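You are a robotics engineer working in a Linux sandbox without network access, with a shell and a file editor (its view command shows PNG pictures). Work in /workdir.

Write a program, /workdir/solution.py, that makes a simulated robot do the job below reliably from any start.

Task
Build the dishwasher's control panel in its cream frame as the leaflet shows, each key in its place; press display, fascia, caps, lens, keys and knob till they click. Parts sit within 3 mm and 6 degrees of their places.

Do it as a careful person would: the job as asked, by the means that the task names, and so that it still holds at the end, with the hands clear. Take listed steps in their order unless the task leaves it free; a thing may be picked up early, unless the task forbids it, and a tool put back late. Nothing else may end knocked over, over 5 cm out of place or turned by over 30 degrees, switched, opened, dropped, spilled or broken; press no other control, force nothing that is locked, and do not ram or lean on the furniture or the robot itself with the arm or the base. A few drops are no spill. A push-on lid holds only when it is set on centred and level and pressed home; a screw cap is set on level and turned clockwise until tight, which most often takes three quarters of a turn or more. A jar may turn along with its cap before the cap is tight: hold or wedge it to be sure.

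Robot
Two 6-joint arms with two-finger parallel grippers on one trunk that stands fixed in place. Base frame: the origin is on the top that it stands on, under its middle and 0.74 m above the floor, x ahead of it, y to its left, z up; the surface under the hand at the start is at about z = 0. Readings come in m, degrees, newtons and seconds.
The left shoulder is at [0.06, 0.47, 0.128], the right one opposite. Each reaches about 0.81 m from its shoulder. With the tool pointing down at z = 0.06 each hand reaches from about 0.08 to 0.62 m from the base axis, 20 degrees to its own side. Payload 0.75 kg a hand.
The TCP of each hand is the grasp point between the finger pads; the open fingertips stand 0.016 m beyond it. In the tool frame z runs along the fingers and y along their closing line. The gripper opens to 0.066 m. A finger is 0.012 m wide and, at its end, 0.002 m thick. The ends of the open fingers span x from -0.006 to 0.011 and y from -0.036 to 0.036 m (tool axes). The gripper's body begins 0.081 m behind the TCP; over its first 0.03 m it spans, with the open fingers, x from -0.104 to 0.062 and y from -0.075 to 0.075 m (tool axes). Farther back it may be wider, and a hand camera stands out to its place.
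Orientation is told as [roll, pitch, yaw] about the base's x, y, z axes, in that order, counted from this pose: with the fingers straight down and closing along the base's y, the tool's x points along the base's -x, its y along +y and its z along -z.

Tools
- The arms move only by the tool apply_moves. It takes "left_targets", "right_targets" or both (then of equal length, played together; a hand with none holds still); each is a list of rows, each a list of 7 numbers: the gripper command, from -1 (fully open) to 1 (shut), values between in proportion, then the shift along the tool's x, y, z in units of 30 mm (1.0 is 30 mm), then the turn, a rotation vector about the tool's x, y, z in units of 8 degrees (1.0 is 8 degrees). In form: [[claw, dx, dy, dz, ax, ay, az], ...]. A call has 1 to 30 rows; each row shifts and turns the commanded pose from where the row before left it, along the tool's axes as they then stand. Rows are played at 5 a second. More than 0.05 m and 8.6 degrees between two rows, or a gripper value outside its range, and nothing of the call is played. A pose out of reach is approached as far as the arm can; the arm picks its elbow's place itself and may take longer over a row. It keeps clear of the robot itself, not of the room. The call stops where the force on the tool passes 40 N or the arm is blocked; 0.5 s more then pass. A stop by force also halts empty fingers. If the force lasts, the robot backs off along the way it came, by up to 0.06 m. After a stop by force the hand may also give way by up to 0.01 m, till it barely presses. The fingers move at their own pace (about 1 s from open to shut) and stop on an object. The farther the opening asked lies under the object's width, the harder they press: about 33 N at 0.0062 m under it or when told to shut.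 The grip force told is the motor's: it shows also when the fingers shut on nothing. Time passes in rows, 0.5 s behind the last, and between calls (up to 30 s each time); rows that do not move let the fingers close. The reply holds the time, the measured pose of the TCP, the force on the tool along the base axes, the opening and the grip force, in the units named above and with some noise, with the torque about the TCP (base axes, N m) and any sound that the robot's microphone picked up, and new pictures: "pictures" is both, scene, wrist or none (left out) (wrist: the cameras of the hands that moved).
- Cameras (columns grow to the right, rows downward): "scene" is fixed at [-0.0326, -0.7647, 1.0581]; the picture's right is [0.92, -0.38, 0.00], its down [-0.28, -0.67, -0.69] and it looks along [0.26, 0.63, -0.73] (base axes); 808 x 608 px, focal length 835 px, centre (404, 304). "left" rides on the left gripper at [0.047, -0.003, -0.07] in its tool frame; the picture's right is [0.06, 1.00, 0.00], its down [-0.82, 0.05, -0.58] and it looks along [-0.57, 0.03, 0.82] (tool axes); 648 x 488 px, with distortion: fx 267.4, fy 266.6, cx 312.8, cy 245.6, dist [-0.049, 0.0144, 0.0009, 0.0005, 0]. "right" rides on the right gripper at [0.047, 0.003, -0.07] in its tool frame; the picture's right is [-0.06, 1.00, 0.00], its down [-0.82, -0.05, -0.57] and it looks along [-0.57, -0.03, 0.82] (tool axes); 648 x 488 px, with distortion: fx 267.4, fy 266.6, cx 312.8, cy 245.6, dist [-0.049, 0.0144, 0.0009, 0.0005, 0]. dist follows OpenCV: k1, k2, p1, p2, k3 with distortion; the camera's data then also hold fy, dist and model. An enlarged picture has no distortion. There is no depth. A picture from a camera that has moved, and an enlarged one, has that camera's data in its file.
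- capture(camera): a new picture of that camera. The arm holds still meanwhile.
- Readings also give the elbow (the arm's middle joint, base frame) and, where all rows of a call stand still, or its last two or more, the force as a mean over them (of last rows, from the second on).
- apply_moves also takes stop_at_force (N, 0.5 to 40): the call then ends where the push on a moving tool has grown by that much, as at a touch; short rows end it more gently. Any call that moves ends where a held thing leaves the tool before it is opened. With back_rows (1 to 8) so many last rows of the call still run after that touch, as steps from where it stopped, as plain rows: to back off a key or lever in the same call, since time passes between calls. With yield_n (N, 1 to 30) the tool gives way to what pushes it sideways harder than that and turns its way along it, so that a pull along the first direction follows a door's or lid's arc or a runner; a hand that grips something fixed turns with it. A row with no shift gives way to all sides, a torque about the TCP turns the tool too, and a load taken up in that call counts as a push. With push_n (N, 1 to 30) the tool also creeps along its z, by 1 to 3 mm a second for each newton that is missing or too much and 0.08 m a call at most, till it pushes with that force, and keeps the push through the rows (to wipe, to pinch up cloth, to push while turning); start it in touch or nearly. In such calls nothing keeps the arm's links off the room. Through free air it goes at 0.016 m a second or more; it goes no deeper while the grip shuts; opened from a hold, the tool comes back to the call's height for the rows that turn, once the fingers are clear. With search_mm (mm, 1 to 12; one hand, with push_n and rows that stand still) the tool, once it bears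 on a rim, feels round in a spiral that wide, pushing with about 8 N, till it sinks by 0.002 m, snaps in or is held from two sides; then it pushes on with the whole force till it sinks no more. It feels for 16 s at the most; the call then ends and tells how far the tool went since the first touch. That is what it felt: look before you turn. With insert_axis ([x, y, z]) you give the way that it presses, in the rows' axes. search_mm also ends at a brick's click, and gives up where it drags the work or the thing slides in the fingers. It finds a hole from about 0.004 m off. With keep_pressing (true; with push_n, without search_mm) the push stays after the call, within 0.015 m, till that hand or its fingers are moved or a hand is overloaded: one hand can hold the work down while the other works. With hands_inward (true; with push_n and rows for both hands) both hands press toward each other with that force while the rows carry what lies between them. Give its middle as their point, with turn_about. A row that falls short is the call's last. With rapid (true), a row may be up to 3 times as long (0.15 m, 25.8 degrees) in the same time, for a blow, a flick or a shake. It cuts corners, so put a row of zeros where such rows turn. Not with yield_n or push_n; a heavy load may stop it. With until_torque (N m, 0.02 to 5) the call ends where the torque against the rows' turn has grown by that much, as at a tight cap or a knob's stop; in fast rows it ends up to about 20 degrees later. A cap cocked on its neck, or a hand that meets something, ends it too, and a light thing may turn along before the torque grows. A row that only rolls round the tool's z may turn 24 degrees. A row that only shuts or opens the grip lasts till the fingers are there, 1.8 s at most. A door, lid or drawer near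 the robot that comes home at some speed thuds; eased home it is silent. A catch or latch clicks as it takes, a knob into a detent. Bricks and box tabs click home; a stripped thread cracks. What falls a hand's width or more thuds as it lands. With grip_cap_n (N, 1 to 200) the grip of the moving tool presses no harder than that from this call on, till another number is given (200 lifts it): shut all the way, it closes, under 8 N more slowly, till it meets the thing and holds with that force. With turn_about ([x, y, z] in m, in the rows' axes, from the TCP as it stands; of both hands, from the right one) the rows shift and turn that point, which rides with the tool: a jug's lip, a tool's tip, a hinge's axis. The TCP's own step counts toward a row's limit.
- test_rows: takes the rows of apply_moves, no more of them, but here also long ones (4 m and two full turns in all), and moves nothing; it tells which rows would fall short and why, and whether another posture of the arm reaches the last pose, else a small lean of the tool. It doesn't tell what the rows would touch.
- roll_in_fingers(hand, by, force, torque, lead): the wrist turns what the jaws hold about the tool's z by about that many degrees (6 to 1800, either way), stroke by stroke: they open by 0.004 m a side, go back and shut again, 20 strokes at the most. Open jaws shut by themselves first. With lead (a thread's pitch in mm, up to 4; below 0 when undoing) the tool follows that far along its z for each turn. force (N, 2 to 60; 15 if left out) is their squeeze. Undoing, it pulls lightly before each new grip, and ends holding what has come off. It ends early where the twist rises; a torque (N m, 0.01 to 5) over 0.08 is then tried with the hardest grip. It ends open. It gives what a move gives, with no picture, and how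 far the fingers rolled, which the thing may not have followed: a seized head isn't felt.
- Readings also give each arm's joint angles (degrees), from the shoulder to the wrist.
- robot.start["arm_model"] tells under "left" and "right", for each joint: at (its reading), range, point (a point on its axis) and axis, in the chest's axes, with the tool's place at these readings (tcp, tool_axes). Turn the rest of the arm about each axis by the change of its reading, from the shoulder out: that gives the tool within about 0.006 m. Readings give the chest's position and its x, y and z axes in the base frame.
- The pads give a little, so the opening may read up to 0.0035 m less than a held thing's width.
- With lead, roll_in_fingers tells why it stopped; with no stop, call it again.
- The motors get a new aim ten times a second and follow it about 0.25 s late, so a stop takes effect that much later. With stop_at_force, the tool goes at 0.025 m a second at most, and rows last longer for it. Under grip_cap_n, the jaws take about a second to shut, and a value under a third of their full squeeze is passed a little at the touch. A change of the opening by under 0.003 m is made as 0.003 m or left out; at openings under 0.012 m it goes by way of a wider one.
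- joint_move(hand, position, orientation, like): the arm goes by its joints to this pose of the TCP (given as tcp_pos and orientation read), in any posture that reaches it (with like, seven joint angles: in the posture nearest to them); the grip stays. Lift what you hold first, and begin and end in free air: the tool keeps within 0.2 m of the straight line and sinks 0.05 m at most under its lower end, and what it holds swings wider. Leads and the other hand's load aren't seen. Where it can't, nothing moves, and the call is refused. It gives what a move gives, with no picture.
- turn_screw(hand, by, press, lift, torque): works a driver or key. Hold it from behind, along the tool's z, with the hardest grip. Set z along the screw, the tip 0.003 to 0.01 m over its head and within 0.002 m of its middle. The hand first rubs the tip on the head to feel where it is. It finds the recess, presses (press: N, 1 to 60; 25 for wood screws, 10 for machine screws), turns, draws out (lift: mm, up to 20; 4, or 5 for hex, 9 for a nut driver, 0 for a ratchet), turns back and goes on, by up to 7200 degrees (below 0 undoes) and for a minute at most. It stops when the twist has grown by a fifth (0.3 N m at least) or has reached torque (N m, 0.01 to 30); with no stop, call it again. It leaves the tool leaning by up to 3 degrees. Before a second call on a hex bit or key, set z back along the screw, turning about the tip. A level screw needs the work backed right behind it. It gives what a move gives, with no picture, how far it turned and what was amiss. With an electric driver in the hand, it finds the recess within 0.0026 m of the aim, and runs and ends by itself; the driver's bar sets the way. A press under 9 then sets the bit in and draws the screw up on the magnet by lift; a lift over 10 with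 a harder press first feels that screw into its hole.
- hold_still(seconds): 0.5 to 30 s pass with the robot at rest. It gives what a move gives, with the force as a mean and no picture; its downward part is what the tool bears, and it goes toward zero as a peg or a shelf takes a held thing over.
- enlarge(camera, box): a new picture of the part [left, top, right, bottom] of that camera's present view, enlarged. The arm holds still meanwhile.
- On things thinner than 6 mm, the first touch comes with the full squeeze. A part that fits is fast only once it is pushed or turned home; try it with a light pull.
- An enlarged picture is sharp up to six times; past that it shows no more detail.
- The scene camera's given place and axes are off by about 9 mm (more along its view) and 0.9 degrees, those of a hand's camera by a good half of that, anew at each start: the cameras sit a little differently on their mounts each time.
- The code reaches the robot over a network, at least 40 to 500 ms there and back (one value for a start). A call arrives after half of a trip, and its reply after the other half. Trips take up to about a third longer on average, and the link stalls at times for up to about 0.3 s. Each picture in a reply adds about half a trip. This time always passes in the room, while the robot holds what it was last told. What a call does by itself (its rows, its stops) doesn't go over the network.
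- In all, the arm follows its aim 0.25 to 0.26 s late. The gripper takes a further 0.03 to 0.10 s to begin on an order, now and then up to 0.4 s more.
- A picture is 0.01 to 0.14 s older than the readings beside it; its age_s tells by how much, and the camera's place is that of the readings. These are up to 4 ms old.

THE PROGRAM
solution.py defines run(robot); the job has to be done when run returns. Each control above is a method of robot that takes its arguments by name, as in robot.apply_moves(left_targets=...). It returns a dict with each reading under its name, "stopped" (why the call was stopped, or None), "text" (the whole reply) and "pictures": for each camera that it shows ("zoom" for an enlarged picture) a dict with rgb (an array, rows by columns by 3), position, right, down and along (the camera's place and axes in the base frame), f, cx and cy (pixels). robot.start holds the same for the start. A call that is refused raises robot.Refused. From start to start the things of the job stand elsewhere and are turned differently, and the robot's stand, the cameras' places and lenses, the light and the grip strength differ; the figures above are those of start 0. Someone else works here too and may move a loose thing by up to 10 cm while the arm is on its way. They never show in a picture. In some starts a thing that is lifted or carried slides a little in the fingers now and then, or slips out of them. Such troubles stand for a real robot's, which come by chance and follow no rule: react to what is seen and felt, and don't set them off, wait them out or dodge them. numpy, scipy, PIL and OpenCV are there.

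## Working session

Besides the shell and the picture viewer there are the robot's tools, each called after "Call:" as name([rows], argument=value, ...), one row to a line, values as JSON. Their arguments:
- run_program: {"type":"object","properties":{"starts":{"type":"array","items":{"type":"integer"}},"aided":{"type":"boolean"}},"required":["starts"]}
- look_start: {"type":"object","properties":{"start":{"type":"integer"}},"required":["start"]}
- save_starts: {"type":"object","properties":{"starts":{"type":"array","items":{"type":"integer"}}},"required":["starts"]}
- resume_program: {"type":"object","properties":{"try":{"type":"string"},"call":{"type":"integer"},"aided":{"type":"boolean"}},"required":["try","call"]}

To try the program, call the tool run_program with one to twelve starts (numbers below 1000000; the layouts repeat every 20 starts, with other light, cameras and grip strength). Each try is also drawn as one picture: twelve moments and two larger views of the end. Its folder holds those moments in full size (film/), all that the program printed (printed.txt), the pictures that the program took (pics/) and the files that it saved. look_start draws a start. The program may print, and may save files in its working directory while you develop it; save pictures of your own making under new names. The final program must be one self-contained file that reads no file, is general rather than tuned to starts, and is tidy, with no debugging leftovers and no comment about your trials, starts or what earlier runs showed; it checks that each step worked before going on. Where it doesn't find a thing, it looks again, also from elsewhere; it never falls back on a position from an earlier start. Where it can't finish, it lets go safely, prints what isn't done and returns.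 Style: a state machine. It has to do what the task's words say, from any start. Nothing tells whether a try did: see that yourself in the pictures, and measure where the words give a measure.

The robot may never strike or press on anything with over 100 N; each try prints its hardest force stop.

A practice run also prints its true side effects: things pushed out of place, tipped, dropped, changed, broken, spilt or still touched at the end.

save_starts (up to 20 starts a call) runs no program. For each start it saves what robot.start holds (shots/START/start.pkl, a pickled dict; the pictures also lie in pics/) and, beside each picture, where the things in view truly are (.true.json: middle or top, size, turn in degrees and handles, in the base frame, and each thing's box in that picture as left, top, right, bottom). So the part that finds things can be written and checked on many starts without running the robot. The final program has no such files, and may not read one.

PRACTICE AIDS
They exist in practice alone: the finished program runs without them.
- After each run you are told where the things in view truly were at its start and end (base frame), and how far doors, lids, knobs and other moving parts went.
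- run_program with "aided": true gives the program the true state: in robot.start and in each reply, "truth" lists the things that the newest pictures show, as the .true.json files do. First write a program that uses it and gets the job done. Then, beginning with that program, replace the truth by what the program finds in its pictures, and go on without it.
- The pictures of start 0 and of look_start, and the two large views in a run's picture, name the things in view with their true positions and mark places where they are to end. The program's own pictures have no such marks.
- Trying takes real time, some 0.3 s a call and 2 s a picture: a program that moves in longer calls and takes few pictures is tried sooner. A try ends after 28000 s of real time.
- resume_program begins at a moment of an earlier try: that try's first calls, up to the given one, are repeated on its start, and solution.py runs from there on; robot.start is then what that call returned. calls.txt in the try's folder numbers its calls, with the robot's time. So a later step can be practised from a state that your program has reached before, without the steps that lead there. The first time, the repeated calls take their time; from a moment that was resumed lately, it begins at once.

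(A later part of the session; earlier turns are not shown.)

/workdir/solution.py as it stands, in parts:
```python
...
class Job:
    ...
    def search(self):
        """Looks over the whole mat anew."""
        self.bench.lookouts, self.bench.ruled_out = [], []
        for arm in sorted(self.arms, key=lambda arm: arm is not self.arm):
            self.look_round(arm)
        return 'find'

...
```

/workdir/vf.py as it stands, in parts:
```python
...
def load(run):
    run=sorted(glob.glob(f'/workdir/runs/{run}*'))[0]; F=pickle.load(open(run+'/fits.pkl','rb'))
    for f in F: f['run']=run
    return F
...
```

Call:
run_program(starts=[304,305,306,307,308,309,310,311,312,313,314,315], aided=false)

```text
start 304: the program ran to its end; ended at 998 s after 573 calls; force stops 0; side effects: none; picture: runs/031_start304/film.png
truly, at the start (base frame, m): circuit board middle [0.408, 0.255, 0.05], turned -90.0 degrees; light guide middle [0.323, 0.38, 0.028], turned -90.0 degrees; dial ring middle [0.485, -0.165, 0.025], turned -90.0 degrees; display module middle [0.323, 0.27, 0.028], turned -90.0 degrees; panel fascia middle [0.408, -0.185, 0.032], turned -90.0 degrees; end cap middle [0.408, 0.43, 0.031], turned -90.0 degrees; end cap middle [0.408, -0.36, 0.031], turned -90.0 degrees; display lens middle [0.481, 0.335, 0.027], turned -90.0 degrees; power key middle [0.323, -0.32, 0.029], turned -90.0 degrees; option key middle [0.323, -0.17, 0.029], turned -90.0 degrees; option key middle [0.323, -0.27, 0.029], turned -90.0 degrees; option key middle [0.323, -0.37, 0.029], turned -90.0 degrees; start key middle [0.323, -0.22, 0.029], turned -90.0 degrees; programme knob middle [0.485, -0.255, 0.031], turned -90.0 degrees; panel frame middle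 [0.278, 0.035, 0.033], turned -90.0 degrees; panel kit board middle [0.363, 0.035, 0.016], turned -90.0 degrees
truly, at the end (base frame, m): circuit board middle [0.278, 0.036, 0.05], turned -90.0 degrees; dial ring middle [0.278, -0.076, 0.057], turned -89.0 degrees; panel fascia middle [0.278, 0.035, 0.049], turned -90.0 degrees; end cap middle [0.278, 0.185, 0.046], turned -90.0 degrees; end cap middle [0.278, -0.115, 0.046], turned -90.0 degrees; display lens middle [0.28, 0.017, 0.052], turned -90.0 degrees; power key middle [0.27, 0.154, 0.054], turned -91.0 degrees; option key middle [0.27, 0.123, 0.054], turned -90.0 degrees; option key middle [0.269, 0.097, 0.054], turned -91.0 degrees; option key middle [0.269, 0.071, 0.054], turned -90.0 degrees; start key middle [0.269, -0.035, 0.054], turned -90.0 degrees; programme knob middle [0.279, -0.074, 0.07], turned -90.0 degrees
The panel is built.

start 305: the program ran to its end; ended at 1022 s after 639 calls; force stops 0; side effects: none; picture: runs/031_start305/film.png
truly, at the start (base frame, m): circuit board middle [0.408, 0.305, 0.05], turned -90.0 degrees; light guide middle [0.323, 0.43, 0.028], turned -90.0 degrees; dial ring middle [0.485, -0.115, 0.025], turned -90.0 degrees; display module middle [0.323, 0.32, 0.028], turned -90.0 degrees; panel fascia middle [0.408, -0.135, 0.032], turned -90.0 degrees; end cap middle [0.408, 0.48, 0.031], turned -90.0 degrees; end cap middle [0.408, -0.31, 0.031], turned -90.0 degrees; display lens middle [0.481, 0.385, 0.027], turned -90.0 degrees; power key middle [0.323, -0.27, 0.029], turned -90.0 degrees; option key middle [0.323, -0.12, 0.029], turned -90.0 degrees; option key middle [0.323, -0.22, 0.029], turned -90.0 degrees; option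 key middle [0.323, -0.32, 0.029], turned -90.0 degrees; start key middle [0.323, -0.17, 0.029], turned -90.0 degrees; programme knob middle [0.485, -0.205, 0.031], turned -90.0 degrees; panel frame middle [0.278, 0.085, 0.033], turned -90.0 degrees; panel kit board middle [0.363, 0.085, 0.016], turned -90.0 degrees
truly, at the end (base frame, m): circuit board middle [0.278, 0.084, 0.05], turned -90.0 degrees; dial ring middle [0.277, -0.026, 0.057], turned -89.0 degrees; panel fascia middle [0.277, 0.084, 0.049], turned -90.0 degrees; end cap middle [0.277, 0.235, 0.046], turned -89.0 degrees; end cap middle [0.277, -0.066, 0.046], turned -91.0 degrees; display lens middle [0.279, 0.066, 0.052], turned -90.0 degrees; power key middle [0.268, 0.203, 0.054], turned -90.0 degrees; option key middle [0.268, 0.172, 0.054], turned -90.0 degrees; option key middle [0.268, 0.146, 0.054], turned -90.0 degrees; option key middle [0.268, 0.12, 0.054], turned -89.0 degrees; start key middle [0.268, 0.014, 0.054], turned -90.0 degrees; programme knob middle [0.278, -0.026, 0.07], turned -91.0 degrees; panel frame middle [0.277, 0.084, 0.033], turned -90.0 degrees; panel kit board middle [0.363, 0.085, 0.016], turned -90.0 degrees
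lens: stopped in row 19 (left hand): the held thing left the tool
The panel is built.

start 306: the program ran to its end; ended at 1098 s after 576 calls; force stops 0; side effects: none; picture: runs/031_start306/film.png
truly, at the start (base frame, m): circuit board middle [0.408, 0.255, 0.05], turned -90.0 degrees; light guide middle [0.323, 0.38, 0.028], turned -90.0 degrees; dial ring middle [0.485, -0.165, 0.025], turned -90.0 degrees; display module middle [0.323, 0.27, 0.028], turned -90.0 degrees; panel fascia middle [0.408, -0.185, 0.032], turned -90.0 degrees; end cap middle [0.408, 0.43, 0.031], turned -90.0 degrees; end cap middle [0.408, -0.36, 0.031], turned -90.0 degrees; display lens middle [0.481, 0.335, 0.027], turned -90.0 degrees; power key middle [0.323, -0.32, 0.029], turned -90.0 degrees; option key middle [0.323, -0.17, 0.029], turned -90.0 degrees; option key middle [0.323, -0.27, 0.029], turned -90.0 degrees; option key middle [0.323, -0.37, 0.029], turned -90.0 degrees; start key middle [0.323, -0.22, 0.029], turned -90.0 degrees; programme knob middle [0.485, -0.255, 0.031], turned -90.0 degrees; panel frame middle [0.278, 0.035, 0.033], turned -90.0 degrees; panel kit board middle [0.363, 0.035, 0.016], turned -90.0 degrees
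truly, at the end (base frame, m): circuit board middle [0.278, 0.035, 0.05], turned -90.0 degrees; dial ring middle [0.278, -0.075, 0.057], turned -90.0 degrees; panel fascia middle [0.278, 0.036, 0.049], turned -90.0 degrees; end cap middle [0.278, 0.186, 0.046], turned -90.0 degrees; end cap middle [0.278, -0.115, 0.046], turned -91.0 degrees; display lens middle [0.28, 0.018, 0.052], turned -90.0 degrees; power key middle [0.268, 0.155, 0.054], turned -90.0 degrees; option key middle [0.269, 0.124, 0.054], turned -90.0 degrees; option key middle [0.269, 0.098, 0.054], turned -90.0 degrees; option key middle [0.269, 0.072, 0.054], turned -90.0 degrees; start key middle [0.269, -0.034, 0.054], turned -90.0 degrees; programme knob middle [0.278, -0.075, 0.07], turned -90.0 degrees
The panel is built.

start 307: the program ran to its end; ended at 1006 s after 646 calls; force stops 0; side effects: none; picture: runs/031_start307/film.png
truly, at the start (base frame, m): circuit board middle [0.408, 0.305, 0.05], turned -90.0 degrees; light guide middle [0.323, 0.43, 0.028], turned -90.0 degrees; dial ring middle [0.485, -0.115, 0.025], turned -90.0 degrees; display module middle [0.323, 0.32, 0.028], turned -90.0 degrees; panel fascia middle [0.408, -0.135, 0.032], turned -90.0 degrees; end cap middle [0.408, 0.48, 0.031], turned -90.0 degrees; end cap middle [0.408, -0.31, 0.031], turned -90.0 degrees; display lens middle [0.481, 0.385, 0.027], turned -90.0 degrees; power key middle [0.323, -0.27, 0.029], turned -90.0 degrees; option key middle [0.323, -0.12, 0.029], turned -90.0 degrees; option key middle [0.323, -0.22, 0.029], turned -90.0 degrees; option key middle [0.323, -0.32, 0.029], turned -90.0 degrees; start key middle [0.323, -0.17, 0.029], turned -90.0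 degrees; programme knob middle [0.485, -0.205, 0.031], turned -90.0 degrees; panel frame middle [0.278, 0.085, 0.033], turned -90.0 degrees; panel kit board middle [0.363, 0.085, 0.016], turned -90.0 degrees
truly, at the end (base frame, m): circuit board middle [0.279, 0.085, 0.05], turned -90.0 degrees; dial ring middle [0.278, -0.026, 0.057], turned -90.0 degrees; panel fascia middle [0.279, 0.085, 0.049], turned -90.0 degrees; end cap middle [0.279, 0.235, 0.046], turned -90.0 degrees; end cap middle [0.279, -0.065, 0.046], turned -90.0 degrees; display lens middle [0.281, 0.067, 0.052], turned -90.0 degrees; power key middle [0.269, 0.204, 0.054], turned -90.0 degrees; option key middle [0.27, 0.173, 0.054], turned -90.0 degrees; option key middle [0.27, 0.147, 0.054], turned -90.0 degrees; option key middle [0.27, 0.121, 0.054], turned -90.0 degrees; start key middle [0.27, 0.015, 0.054], turned -90.0 degrees; programme knob middle [0.279, -0.025, 0.07], turned -90.0 degrees; panel frame middle [0.279, 0.085, 0.033], turned -90.0 degrees; panel kit board middle [0.363, 0.085, 0.016], turned -90.0 degrees
right end cap: the part is not where it was seen
Start key: it stands on something
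The panel is built.

start 308: the program ran to its end; ended at 1171 s after 633 calls; force stops 0; side effects: none; picture: runs/031_start308/film.png
truly, at the start (base frame, m): circuit board middle [0.408, 0.305, 0.05], turned -90.0 degrees; light guide middle [0.323, 0.43, 0.028], turned -90.0 degrees; dial ring middle [0.485, -0.115, 0.025], turned -90.0 degrees; display module middle [0.323, 0.32, 0.028], turned -90.0 degrees; panel fascia middle [0.408, -0.135, 0.032], turned -90.0 degrees; end cap middle [0.408, 0.48, 0.031], turned -90.0 degrees; end cap middle [0.408, -0.31, 0.031], turned -90.0 degrees; display lens middle [0.481, 0.385, 0.027], turned -90.0 degrees; power key middle [0.323, -0.27, 0.029], turned -90.0 degrees; option key middle [0.323, -0.12, 0.029], turned -90.0 degrees; option key middle [0.323, -0.22, 0.029], turned -90.0 degrees; option key middle [0.323, -0.32, 0.029], turned -90.0 degrees; start key middle [0.323, -0.17, 0.029], turned -90.0 degrees; programme knob middle [0.485, -0.205, 0.031], turned -90.0 degrees; panel frame middle [0.278, 0.085, 0.033], turned -90.0 degrees; panel kit board middle [0.363, 0.085, 0.016], turned -90.0 degrees
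truly, at the end (base frame, m): circuit board middle [0.278, 0.084, 0.05], turned -90.0 degrees; dial ring middle [0.278, -0.026, 0.057], turned -90.0 degrees; panel fascia middle [0.278, 0.084, 0.049], turned -90.0 degrees; end cap middle [0.278, 0.235, 0.046], turned -90.0 degrees; end cap middle [0.278, -0.066, 0.046], turned -90.0 degrees; display lens middle [0.28, 0.066, 0.052], turned -90.0 degrees; power key middle [0.269, 0.203, 0.054], turned -90.0 degrees; option key middle [0.269, 0.172, 0.054], turned -90.0 degrees; option key middle [0.269, 0.146, 0.054], turned -90.0 degrees; option key middle [0.269, 0.12, 0.054], turned -90.0 degrees; start key middle [0.269, 0.014, 0.054], turned -90.0 degrees; programme knob middle [0.277, -0.026, 0.07], turned -90.0 degrees; panel frame middle [0.278, 0.084, 0.033], turned -90.0 degrees; panel kit board middle [0.363, 0.085, 0.016], turned -90.0 degrees
fascia: the part is not where it was seen
The panel is built.

start 309: the program ran to its end; ended at 1100 s after 621 calls; force stops 0; side effects: none; picture: runs/031_start309/film.png
truly, at the start (base frame, m): circuit board middle [0.408, 0.255, 0.05], turned -90.0 degrees; light guide middle [0.323, 0.38, 0.028], turned -90.0 degrees; dial ring middle [0.485, -0.165, 0.025], turned -90.0 degrees; display module middle [0.323, 0.27, 0.028], turned -90.0 degrees; panel fascia middle [0.408, -0.185, 0.032], turned -90.0 degrees; end cap middle [0.408, 0.43, 0.031], turned -90.0 degrees; end cap middle [0.408, -0.36, 0.031], turned -90.0 degrees; display lens middle [0.481, 0.335, 0.027], turned -90.0 degrees; power key middle [0.323, -0.32, 0.029], turned -90.0 degrees; option key middle [0.323, -0.17, 0.029], turned -90.0 degrees; option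 key middle [0.323, -0.27, 0.029], turned -90.0 degrees; option key middle [0.323, -0.37, 0.029], turned -90.0 degrees; start key middle [0.323, -0.22, 0.029], turned -90.0 degrees; programme knob middle [0.485, -0.255, 0.031], turned -90.0 degrees; panel frame middle [0.278, 0.035, 0.033], turned -90.0 degrees; panel kit board middle [0.363, 0.035, 0.016], turned -90.0 degrees
truly, at the end (base frame, m): circuit board middle [0.279, 0.034, 0.05], turned -90.0 degrees; dial ring middle [0.279, -0.075, 0.057], turned -90.0 degrees; panel fascia middle [0.278, 0.035, 0.049], turned -90.0 degrees; end cap middle [0.278, 0.185, 0.046], turned -90.0 degrees; end cap middle [0.279, -0.115, 0.046], turned -90.0 degrees; display lens middle [0.28, 0.017, 0.052], turned -90.0 degrees; power key middle [0.269, 0.154, 0.054], turned -90.0 degrees; option key middle [0.269, 0.123, 0.054], turned -90.0 degrees; option key middle [0.269, 0.097, 0.054], turned -90.0 degrees; option key middle [0.269, 0.071, 0.054], turned -90.0 degrees; start key middle [0.269, -0.035, 0.054], turned -90.0 degrees; programme knob middle [0.279, -0.076, 0.07], turned -90.0 degrees
fascia: it may have slid in the fingers
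knob: it did not go in
The panel is built.

start 310: the program ran to its end; ended at 1080 s after 584 calls; force stops 0; side effects: none; picture: runs/031_start310/film.png
truly, at the start (base frame, m): circuit board middle [0.408, 0.205, 0.05], turned -90.0 degrees; light guide middle [0.323, 0.33, 0.028], turned -90.0 degrees; dial ring middle [0.485, -0.215, 0.025], turned -90.0 degrees; display module middle [0.323, 0.22, 0.028], turned -90.0 degrees; panel fascia middle [0.408, -0.235, 0.032], turned -90.0 degrees; end cap middle [0.408, 0.38, 0.031], turned -90.0 degrees; end cap middle [0.408, -0.41, 0.031], turned -90.0 degrees; display lens middle [0.481, 0.285, 0.027], turned -90.0 degrees; power key middle [0.323, -0.37, 0.029], turned -90.0 degrees; option key middle [0.323, -0.22, 0.029], turned -90.0 degrees; option key middle [0.323, -0.32, 0.029], turned -90.0 degrees; option key middle [0.323, -0.42, 0.029], turned -90.0 degrees; start key middle [0.323, -0.27, 0.029], turned -90.0 degrees; programme knob middle [0.485, -0.305, 0.031], turned -90.0 degrees; panel frame middle [0.278, -0.015, 0.033], turned -90.0 degrees; panel kit board middle [0.363, -0.015, 0.016], turned -90.0 degrees
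truly, at the end (base frame, m): circuit board middle [0.278, -0.015, 0.05], turned -90.0 degrees; dial ring middle [0.277, -0.126, 0.057], turned -90.0 degrees; panel fascia middle [0.278, -0.015, 0.049], turned -90.0 degrees; end cap middle [0.278, 0.135, 0.046], turned -90.0 degrees; end cap middle [0.278, -0.166, 0.046], turned -90.0 degrees; display lens middle [0.28, -0.033, 0.052], turned -90.0 degrees; power key middle [0.269, 0.104, 0.054], turned -90.0 degrees; option key middle [0.269, 0.073, 0.054], turned -89.0 degrees; option key middle [0.269, 0.047, 0.054], turned -90.0 degrees; option key middle [0.269, 0.021, 0.054], turned -89.0 degrees; start key middle [0.269, -0.085, 0.054], turned -90.0 degrees; programme knob middle [0.278, -0.125, 0.07], turned -82.0 degrees
Half key: the part is not where it was seen
Dry key: the part is not where it was seen
Delay key: the part is not where it was seen
The panel is built.

start 311: the program ran to its end; ended at 1327 s after 603 calls; force stops 0; side effects: none; picture: runs/031_start311/film.png
truly, at the start (base frame, m): circuit board middle [0.408, 0.205, 0.05], turned -90.0 degrees; light guide middle [0.323, 0.33, 0.028], turned -90.0 degrees; dial ring middle [0.485, -0.215, 0.025], turned -90.0 degrees; display module middle [0.323, 0.22, 0.028], turned -90.0 degrees; panel fascia middle [0.408, -0.235, 0.032], turned -90.0 degrees; end cap middle [0.408, 0.38, 0.031], turned -90.0 degrees; end cap middle [0.408, -0.41, 0.031], turned -90.0 degrees; display lens middle [0.481, 0.285, 0.027], turned -90.0 degrees; power key middle [0.323, -0.37, 0.029], turned -90.0 degrees; option key middle [0.323, -0.22, 0.029], turned -90.0 degrees; option key middle [0.323, -0.32, 0.029],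 turned -90.0 degrees; option key middle [0.323, -0.42, 0.029], turned -90.0 degrees; start key middle [0.323, -0.27, 0.029], turned -90.0 degrees; programme knob middle [0.485, -0.305, 0.031], turned -90.0 degrees; panel frame middle [0.278, -0.015, 0.033], turned -90.0 degrees; panel kit board middle [0.363, -0.015, 0.016], turned -90.0 degrees
truly, at the end (base frame, m): circuit board middle [0.278, -0.015, 0.05], turned -90.0 degrees; dial ring middle [0.278, -0.126, 0.057], turned -89.0 degrees; panel fascia middle [0.278, -0.015, 0.049], turned -90.0 degrees; end cap middle [0.278, 0.135, 0.046], turned -90.0 degrees; end cap middle [0.278, -0.166, 0.046], turned -90.0 degrees; display lens middle [0.28, -0.033, 0.052], turned -90.0 degrees; power key middle [0.269, 0.104, 0.054], turned -90.0 degrees; option key middle [0.269, 0.073, 0.054], turned -90.0 degrees; option key middle [0.269, 0.047, 0.054], turned -90.0 degrees; option key middle [0.269, 0.021, 0.054], turned -90.0 degrees; start key middle [0.269, -0.085, 0.054], turned -90.0 degrees; programme knob middle [0.278, -0.125, 0.07], turned -90.0 degrees
light guide: the part is not where it was seen
light guide: the part is not where it was seen
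The panel is built.

start 312: the program ran to its end; ended at 1040 s after 565 calls; force stops 0; side effects: none; picture: runs/031_start312/film.png
truly, at the start (base frame, m): circuit board middle [0.408, 0.255, 0.05], turned -90.0 degrees; light guide middle [0.323, 0.38, 0.028], turned -90.0 degrees; dial ring middle [0.485, -0.165, 0.025], turned -90.0 degrees; display module middle [0.323, 0.27, 0.028], turned -90.0 degrees; panel fascia middle [0.408, -0.185, 0.032], turned -90.0 degrees; end cap middle [0.408, 0.43, 0.031], turned -90.0 degrees; end cap middle [0.408, -0.36, 0.031], turned -90.0 degrees; display lens middle [0.481, 0.335, 0.027], turned -90.0 degrees; power key middle [0.323, -0.32, 0.029], turned -90.0 degrees; option key middle [0.323, -0.17, 0.029], turned -90.0 degrees; option key middle [0.323, -0.27, 0.029], turned -90.0 degrees; option key middle [0.323, -0.37, 0.029], turned -90.0 degrees; start key middle [0.323, -0.22, 0.029], turned -90.0 degrees; programme knob middle [0.485, -0.255, 0.031], turned -90.0 degrees; panel frame middle [0.278, 0.035, 0.033], turned -90.0 degrees; panel kit board middle [0.363, 0.035, 0.016], turned -90.0 degrees
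truly, at the end (base frame, m): circuit board middle [0.278, 0.035, 0.05], turned -90.0 degrees; dial ring middle [0.278, -0.075, 0.057], turned -90.0 degrees; panel fascia middle [0.278, 0.036, 0.049], turned -90.0 degrees; end cap middle [0.278, 0.186, 0.046], turned -90.0 degrees; end cap middle [0.278, -0.115, 0.046], turned -90.0 degrees; display lens middle [0.28, 0.018, 0.052], turned -90.0 degrees; power key middle [0.269, 0.155, 0.054], turned -90.0 degrees; option key middle [0.269, 0.124, 0.054], turned -90.0 degrees; option key middle [0.269, 0.098, 0.054], turned -90.0 degrees; option key middle [0.269, 0.072, 0.054], turned -90.0 degrees; start key middle [0.269, -0.034, 0.054], turned -90.0 degrees; programme knob middle [0.278, -0.075, 0.07], turned -90.0 degrees; panel frame middle [0.278, 0.036, 0.033], turned -90.0 degrees
The panel is built.

start 313: the program ran to its end; ended at 1259 s after 684 calls; force stops 1, the hardest at 40 N; side effects: none; picture: runs/031_start313/film.png
truly, at the start (base frame, m): circuit board middle [0.408, 0.255, 0.05], turned -90.0 degrees; light guide middle [0.323, 0.38, 0.028], turned -90.0 degrees; dial ring middle [0.485, -0.165, 0.025], turned -90.0 degrees; display module middle [0.323, 0.27, 0.028], turned -90.0 degrees; panel fascia middle [0.408, -0.185, 0.032], turned -90.0 degrees; end cap middle [0.408, 0.43, 0.031], turned -90.0 degrees; end cap middle [0.408, -0.36, 0.031], turned -90.0 degrees; display lens middle [0.481, 0.335, 0.027], turned -90.0 degrees; power key middle [0.323, -0.32, 0.029], turned -90.0 degrees; option key middle [0.323, -0.17, 0.029], turned -90.0 degrees; option key middle [0.323, -0.27, 0.029], turned -90.0 degrees; option key middle [0.323, -0.37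, 0.029], turned -90.0 degrees; start key middle [0.323, -0.22, 0.029], turned -90.0 degrees; programme knob middle [0.485, -0.255, 0.031], turned -90.0 degrees; panel frame middle [0.278, 0.035, 0.033], turned -90.0 degrees; panel kit board middle [0.363, 0.035, 0.016], turned -90.0 degrees
truly, at the end (base frame, m): circuit board middle [0.278, 0.035, 0.05], turned -90.0 degrees; dial ring middle [0.277, -0.075, 0.057], turned -90.0 degrees; panel fascia middle [0.278, 0.035, 0.049], turned -90.0 degrees; end cap middle [0.278, 0.186, 0.046], turned -90.0 degrees; end cap middle [0.278, -0.115, 0.046], turned -90.0 degrees; display lens middle [0.28, 0.017, 0.052], turned -90.0 degrees; power key middle [0.269, 0.154, 0.054], turned -90.0 degrees; option key middle [0.269, 0.123, 0.054], turned -90.0 degrees; option key middle [0.269, 0.097, 0.054], turned -88.0 degrees; option key middle [0.269, 0.071, 0.054], turned -90.0 degrees; start key middle [0.269, -0.035, 0.054], turned -90.0 degrees; programme knob middle [0.277, -0.075, 0.07], turned -90.0 degrees
circuit board: the right camera cannot make out the frame and the fingers
fascia: it did not click
The panel is built.

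start 314: the program ran to its end; ended at 1059 s after 587 calls; force stops 0; side effects: none; picture: runs/031_start314/film.png
truly, at the start (base frame, m): circuit board middle [0.408, 0.255, 0.05], turned -90.0 degrees; light guide middle [0.323, 0.38, 0.028], turned -90.0 degrees; dial ring middle [0.485, -0.165, 0.025], turned -90.0 degrees; display module middle [0.323, 0.27, 0.028], turned -90.0 degrees; panel fascia middle [0.408, -0.185, 0.032], turned -90.0 degrees; end cap middle [0.408, 0.43, 0.031], turned -90.0 degrees; end cap middle [0.408, -0.36, 0.031], turned -90.0 degrees; display lens middle [0.481, 0.335, 0.027], turned -90.0 degrees; power key middle [0.323, -0.32, 0.029], turned -90.0 degrees; option key middle [0.323, -0.17, 0.029], turned -90.0 degrees; option key middle [0.323, -0.27, 0.029], turned -90.0 degrees; option key middle [0.323, -0.37, 0.029], turned -90.0 degrees; start key middle [0.323, -0.22, 0.029], turned -90.0 degrees; programme knob middle [0.485, -0.255, 0.031], turned -90.0 degrees; panel frame middle [0.278, 0.035, 0.033], turned -90.0 degrees; panel kit board middle [0.363, 0.035, 0.016], turned -90.0 degrees
truly, at the end (base frame, m): circuit board middle [0.278, 0.035, 0.05], turned -90.0 degrees; dial ring middle [0.278, -0.075, 0.057], turned -98.0 degrees; panel fascia middle [0.278, 0.035, 0.049], turned -90.0 degrees; end cap middle [0.278, 0.186, 0.046], turned -90.0 degrees; end cap middle [0.278, -0.115, 0.046], turned -90.0 degrees; display lens middle [0.28, 0.017, 0.052], turned -90.0 degrees; power key middle [0.268, 0.154, 0.054], turned -89.0 degrees; option key middle [0.269, 0.123, 0.054], turned -89.0 degrees; option key middle [0.269, 0.097, 0.054], turned -89.0 degrees; option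 key middle [0.269, 0.071, 0.054], turned -90.0 degrees; start key middle [0.269, -0.035, 0.054], turned -90.0 degrees; programme knob middle [0.277, -0.075, 0.07], turned -90.0 degrees
The panel is built.

start 315: the program ran to its end; ended at 927 s after 550 calls; force stops 0; side effects: none; picture: runs/031_start315/film.png
truly, at the start (base frame, m): circuit board middle [0.408, 0.205, 0.05], turned -90.0 degrees; light guide middle [0.323, 0.33, 0.028], turned -90.0 degrees; dial ring middle [0.485, -0.215, 0.025], turned -90.0 degrees; display module middle [0.323, 0.22, 0.028], turned -90.0 degrees; panel fascia middle [0.408, -0.235, 0.032], turned -90.0 degrees; end cap middle [0.408, 0.38, 0.031], turned -90.0 degrees; end cap middle [0.408, -0.41, 0.031], turned -90.0 degrees; display lens middle [0.481, 0.285, 0.027], turned -90.0 degrees; power key middle [0.323, -0.37, 0.029], turned -90.0 degrees; option key middle [0.323, -0.22, 0.029], turned -90.0 degrees; option key middle [0.323, -0.32, 0.029], turned -90.0 degrees; option key middle [0.323, -0.42, 0.029], turned -90.0 degrees; start key middle [0.323, -0.27, 0.029], turned -90.0 degrees; programme knob middle [0.485, -0.305, 0.031], turned -90.0 degrees; panel frame middle [0.278, -0.015, 0.033], turned -90.0 degrees; panel kit board middle [0.363, -0.015, 0.016], turned -90.0 degrees
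truly, at the end (base frame, m): circuit board middle [0.278, -0.014, 0.05], turned -90.0 degrees; dial ring middle [0.278, -0.125, 0.057], turned -89.0 degrees; panel fascia middle [0.278, -0.015, 0.049], turned -90.0 degrees; end cap middle [0.278, 0.136, 0.046], turned -90.0 degrees; end cap middle [0.278, -0.165, 0.046], turned -90.0 degrees; display lens middle [0.28, -0.033, 0.052], turned -90.0 degrees; power key middle [0.269, 0.104, 0.054], turned -90.0 degrees; option key middle [0.269, 0.073, 0.054], turned -90.0 degrees; option key middle [0.269, 0.047, 0.054], turned -90.0 degrees; option key middle [0.269, 0.021, 0.054], turned -90.0 degrees; start key middle [0.269, -0.085, 0.054], turned -90.0 degrees; programme knob middle [0.279, -0.124, 0.07], turned -90.0 degrees
light guide: it may have slid in the fingers
The panel is built.
```

```bash
cd /workdir && md5sum solution.py bak/final_031.py && cat > t55.py <<'E'
# when does a round part's true yaw change?
import glob,re
n=0
for f in sorted(glob.glob('runs/02[145789]_*/log.txt')+glob.glob('runs/030_*/log.txt')):
    st=None; seq={}
    for l in open(f):
        m=re.match(r'\[(\d+) \d+s\] ([A-Z_]+) (.*) (left|right)$',l)
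        if m and m.group(2)!='PRINT':
            st=m.group(2),m.group(3)
            if st[1] in('dial ring','knob') and st[0] in('GRASP','INSERT','SET_DOWN'): seq.setdefault(st[1],[]).append((st[0][0],None))
        if not st or st[1] not in('dial ring','knob'): continue
        m=re.search(r'(TRUE|LOST).* yaw (\S+) tilt',l)
        if m: seq.setdefault(st[1],[]).append((st[0][:2].lower(),round(float(m.group(2)))))
        m=re.search(r'held \[(.*?)\]',l)
        if m and st[0]=='BRING': v=m.group(1).split(); seq[st[1]].append(('held x%.1f z%.1f'%(float(v[0]),float(v[2])),None))
    for k,s in seq.items():
        n+=1
        if max(abs(y) for _,y in s if y is not None)>3:
            o=[]
            for a,y in s:
                t=a if y is None else '%s%+d'%(a,y)
                if not o or o[-1]!=t: o.append(t)
            print(f[5:-8].replace('start',''),k,' '.join(o[:22]))
print(n,'round parts')
E
python3 t55.py; ls runs/031_start310/pics | tail -6; ls runs/031_start314/pics | tail -14 | grep png
```

```text
4cc2a01f3b92083b1d63a0c023957e10  solution.py
4cc2a01f3b92083b1d63a0c023957e10  bak/final_031.py
021_24 knob ap+0 G br+8 held x0.3 z0.2 al+8 I ch+9
021_27 knob ap+0 G br+14 held x0.4 z-1.5 al+13 I ch+13
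024_29 dial ring ap+0 G br+12 held x-0.0 z-0.1 al+13 al+12 I ch+12
024_29 knob ap+0 G br+0 held x-1.0 z-0.5 al+0 br+6 held x-1.1 z-1.3 al+7 br+6 held x-1.0 z-1.0 al+7 al+6 I ch+7
024_31 dial ring ap+0 G br+8 held x0.0 z-0.4 al+8 br+7 held x-0.0 z-0.5 al+8 br+8 held x-0.0 z-0.5 al+8 br+7 held x-0.0 z-0.5 al+8 I ch+9
025_45 dial ring ap+0 G br+0 held x-1.3 z-1.3 ch-1 lo-1 lo+8 G br+8 held x0.1 z0.1 al+8 I ch+9
025_45 knob ap+0 G br+0 held x0.2 z-0.7 ch-1 lo-1 G br-4 held x-0.1 z-0.2 al-3 al-4 I ch-4
028_212 knob ap+0 G br+6 held x-0.3 z-0.3 al+6 al+5 I ch+6
028_223 knob ap+0 G br-7 held x0.5 z-2.2 al-7 I br-7 held x0.5 z-2.1 al-7 I ch-7
112 round parts
621_zoom.json
621_zoom.png
629_right.json
629_right.png
630_zoom.json
630_zoom.png
616_zoom.png
618_right.png
619_zoom.png
621_right.png
622_zoom.png
631_right.png
632_zoom.png
```

```bash
cd /workdir && cat runs/031_start313/printed.txt; grep -v 'apply_moves$\|capture$\|enlarge$' runs/031_start313/calls.txt | head; ls runs/031_start313/pics | wc -l; ls runs/031_start313/film; ls v | head -40
```

```text
circuit board: the right camera cannot make out the frame and the fingers
fascia: it did not click
The panel is built.
326
00_0s.png
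01_35s.png
02_90s.png
03_132s.png
04_194s.png
05_283s.png
06_446s.png
07_620s.png
08_771s.png
09_902s.png
10_1110s.png
11_1259s.png
a.png
after.pkl
b.png
before.pkl
c.png
d.png
l1.png
l2.png
m.png
p.png
```

```bash
cd /workdir && md5sum solution.py bak/final_031.py && ls runs | tail -15 && ls runs/031_start310/pics | tail -8 && ls runs/031_start314/pics | tail -8 && ls runs/031_start310
```

```text
4cc2a01f3b92083b1d63a0c023957e10  solution.py
4cc2a01f3b92083b1d63a0c023957e10  bak/final_031.py
030_start241
030_start242
030_start243
031_start304
031_start305
031_start306
031_start307
031_start308
031_start309
031_start310
031_start311
031_start312
031_start313
031_start314
031_start315
620_right.json
620_right.png
621_zoom.json
621_zoom.png
629_right.json
629_right.png
630_zoom.json
630_zoom.png
621_right.json
621_right.png
622_zoom.json
622_zoom.png
631_right.json
631_right.png
632_zoom.json
632_zoom.png
calls.txt
film
film.png
pics
printed.txt
solution.py
```

View /workdir/runs/031_start310/film.png

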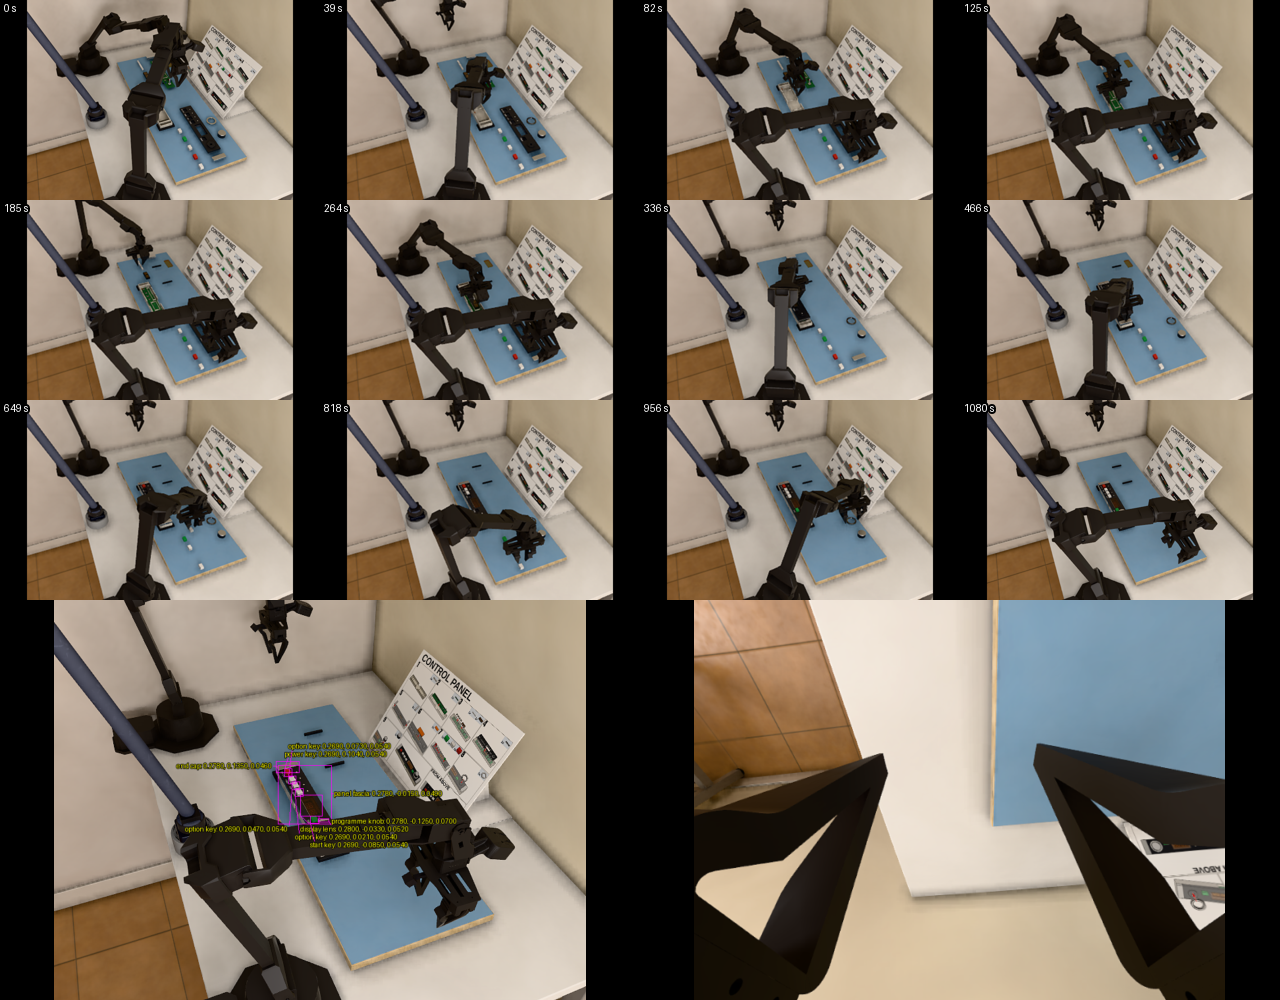

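View /workdir/runs/031_start310/pics/630_zoom.png

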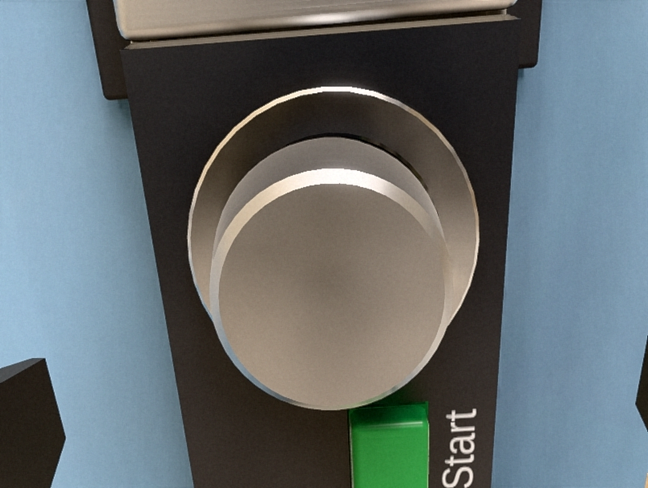

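View /workdir/runs/031_start314/pics/619_zoom.png

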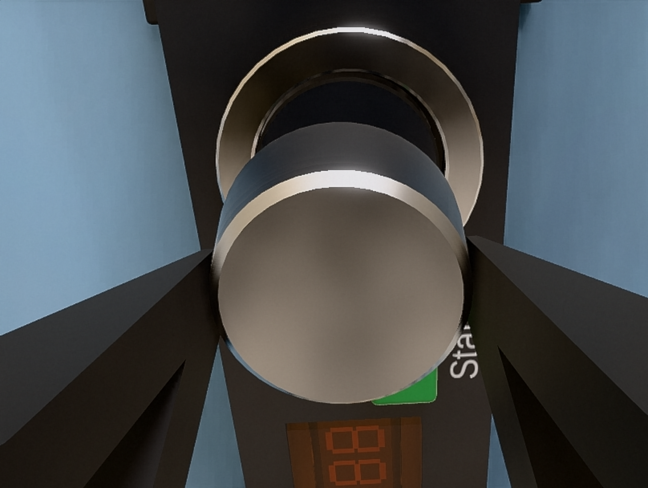

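```bash
cd /workdir && ls shots | head -30 && python3 - <<'E'
import json,glob
f=sorted(glob.glob('shots/10/**/*scene*.true.json',recursive=True)) or sorted(glob.glob('shots/*/**/*scene*.true.json',recursive=True))
d=json.load(open(f[0]));print(f[0])
for t in (d if isinstance(d,list) else d.get('things',d)):
    print(str(t)[:220])
E
sed -n 1,60p src/i_job.py | head -100; cat runs/031_start310/printed.txt | head -40
```

```text
0
1
10
100
101
102
103
104
105
106
107
108
109
11
110
111
112
113
114
115
116
117
118
119
12
120
121
122
123
124
shots/10/pics/000_scene.true.json
{'name': 'circuit board', 'centre': [0.408, 0.205, 0.05], 'size': [0.27, 0.046, 0.04], 'yaw': -90.0, 'tilt': 0, 'foot_top_z': [0.03, 0.07], 'box': [309, 225, 385, 290]}
{'name': 'light guide', 'centre': [0.323, 0.33, 0.028], 'size': [0.096, 0.009, 0.012], 'yaw': -90.0, 'tilt': 0, 'foot_top_z': [0.022, 0.034], 'box': [266, 227, 283, 250]}
{'name': 'dial ring', 'centre': [0.485, -0.215, 0.025], 'size': [0.046, 0.046, 0.006], 'yaw': -90.0, 'tilt': 0, 'foot_top_z': [0.022, 0.028], 'box': [490, 366, 532, 390]}
{'name': 'display module', 'centre': [0.323, 0.22, 0.028], 'size': [0.056, 0.022, 0.011], 'yaw': -90.0, 'tilt': 0, 'foot_top_z': [0.022, 0.033], 'box': [277, 250, 299, 270]}
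{'name': 'panel fascia', 'centre': [0.408, -0.235, 0.032], 'size': [0.279, 0.058, 0.02], 'yaw': -90.0, 'tilt': 0, 'foot_top_z': [0.022, 0.042], 'box': [387, 330, 546, 480]}
{'name': 'end cap', 'centre': [0.408, 0.38, 0.031], 'size': [0.02, 0.058, 0.017], 'yaw': -90.0, 'tilt': 0, 'foot_top_z': [0.022, 0.039], 'box': [299, 215, 334, 229]}
{'name': 'end cap', 'centre': [0.408, -0.41, 0.031], 'size': [0.02, 0.058, 0.017], 'yaw': -90.0, 'tilt': 0, 'foot_top_z': [0.022, 0.039], 'box': [502, 473, 571, 511]}
{'name': 'display lens', 'centre': [0.481, 0.285, 0.027], 'size': [0.066, 0.03, 0.009], 'yaw': -90.0, 'tilt': 0, 'foot_top_z': [0.022, 0.031], 'box': [358, 228, 387, 247]}
{'name': 'power key', 'centre': [0.323, -0.37, 0.029], 'size': [0.02, 0.014, 0.014], 'yaw': -90.0, 'tilt': 0, 'foot_top_z': [0.022, 0.036], 'box': [416, 474, 439, 501]}
{'name': 'option key', 'centre': [0.323, -0.22, 0.029], 'size': [0.02, 0.014, 0.014], 'yaw': -90.0, 'tilt': 0, 'foot_top_z': [0.022, 0.036], 'box': [366, 391, 385, 413]}
{'name': 'option key', 'centre': [0.323, -0.32, 0.029], 'size': [0.02, 0.014, 0.014], 'yaw': -90.0, 'tilt': 0, 'foot_top_z': [0.022, 0.036], 'box': [397, 443, 419, 468]}
{'name': 'option key', 'centre': [0.323, -0.42, 0.029], 'size': [0.02, 0.014, 0.014], 'yaw': -90.0, 'tilt': 0, 'foot_top_z': [0.022, 0.036], 'box': [437, 509, 463, 540]}
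{'name': 'start key', 'centre': [0.323, -0.27, 0.029], 'size': [0.02, 0.014, 0.014], 'yaw': -90.0, 'tilt': 0, 'foot_top_z': [0.022, 0.036], 'box': [381, 415, 401, 439]}
{'name': 'programme knob', 'centre': [0.485, -0.305, 0.031], 'size': [0.036, 0.036, 0.018], 'yaw': -90.0, 'tilt': 0, 'foot_top_z': [0.022, 0.04], 'box': [534, 399, 570, 432]}
{'name': 'panel frame', 'centre': [0.278, -0.015, 0.033], 'size': [0.32, 0.058, 0.022], 'yaw': -90.0, 'tilt': 0, 'foot_top_z': [0.022, 0.044], 'box': [247, 268, 348, 391]}
{'name': 'panel kit board', 'centre': [0.363, -0.015, 0.016], 'size': [0.86, 0.32, 0.031], 'yaw': -90.0, 'tilt': 0, 'foot_top_z': [0.0, 0.031], 'box': [196, 216, 669, 607]}


# ---------------------------------------------------------------- the job


@dataclass(frozen=True, eq=False)
class Step:
    name: str
    kind: Kind
    seat: np.ndarray    # in the frame's axes


FACE = 16.5 + FASCIA_TOP    # the height of the panel's face
STEPS = [Step('circuit board', BOARD, shifted(0, 0, 8)),
         Step('light guide', GUIDE, shifted(-75, 13, 9.5)),
         Step('display', DISPLAY, shifted(18, 2, 9.5)),
         Step('fascia', FASCIA, shifted(0, 0, FACE - FASCIA_TOP)),
         Step('left end cap', CAP, shifted(-150, 0, 15)),
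         Step('right end cap', CAP, shifted(150, 0, 15)),
         Step('lens', LENS, shifted(18, 2, 25)),
         Step('On/Off key', POWER_KEY, shifted(KEY_PLACES[0], KEY_ROW, 25)),
         Step('Half key', OPTION_KEY, shifted(KEY_PLACES[1], KEY_ROW, 25)),
         Step('Dry key', OPTION_KEY, shifted(KEY_PLACES[2], KEY_ROW, 25)),
         Step('Delay key', OPTION_KEY, shifted(KEY_PLACES[3], KEY_ROW, 25)),
         Step('Start key', START_KEY, shifted(KEY_PLACES[4], KEY_ROW, 25)),
         Step('dial ring', RING, shifted(SHAFT, 0, FACE)),
         Step('knob', KNOB, shifted(SHAFT, 0, 39))]
PATIENCE = 8    # how often one step may go wrong
LANE = 64       # parts pass along the frame this far from its middle
HOLD_DOUBT = np.diag(np.square([0.8, 0.3, 0.6, 0.6, 0.5, 0.5]))
SEAT_DOUBT = np.diag(np.square([0.8, 0.8, 3, 1, 1.5, 0.7]))
SLIDE_DOUBT = np.diag(np.square([6, 0.6, 3, 1, 4, 0.7]))


@dataclass(frozen=True, eq=False)
class Grip:
    """A way to hold a part, in the part's axes."""
    spot: tuple         # the middle between the fingertips
    width: float        # of the part there
    room: float         # beside each finger before they shut
    turn: np.ndarray    # of the hand

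    @property
    def pose(self):
        return shifted(*self.spot) @ shifted(z=5 * abs(self.turn[2, 0])) @ self.turn

    def fingers(self):
        """Points in the space that the fingers need."""
        points = [(x, side * (self.width / 2 + y), -z) for x in (-5, 5) for side in (-1, 1) for z in (0, 5, 10, 20)
                  for y in np.linspace(1, self.room + 1.2 + 0.47 * z, 6)]
        return carry(self.pose, points)


def holds_for(kind):
    """Where to hold a part, its width there and the room for the fingers; the best first."""
    length, width, _ = kind.face
    aside = min(length / 5, 12) if kind.period else 0
    holds = [((0, 0, kind.tips), width, 8), ((0, 0, kind.tips), width, 4)]
    if kind is BOARD:
        return holds + [((6, 2, 2.3), 27.1, 5)]     # by the display's socket
Half key: the part is not where it was seen
Dry key: the part is not where it was seen
Delay key: the part is not where it was seen
The panel is built.
```

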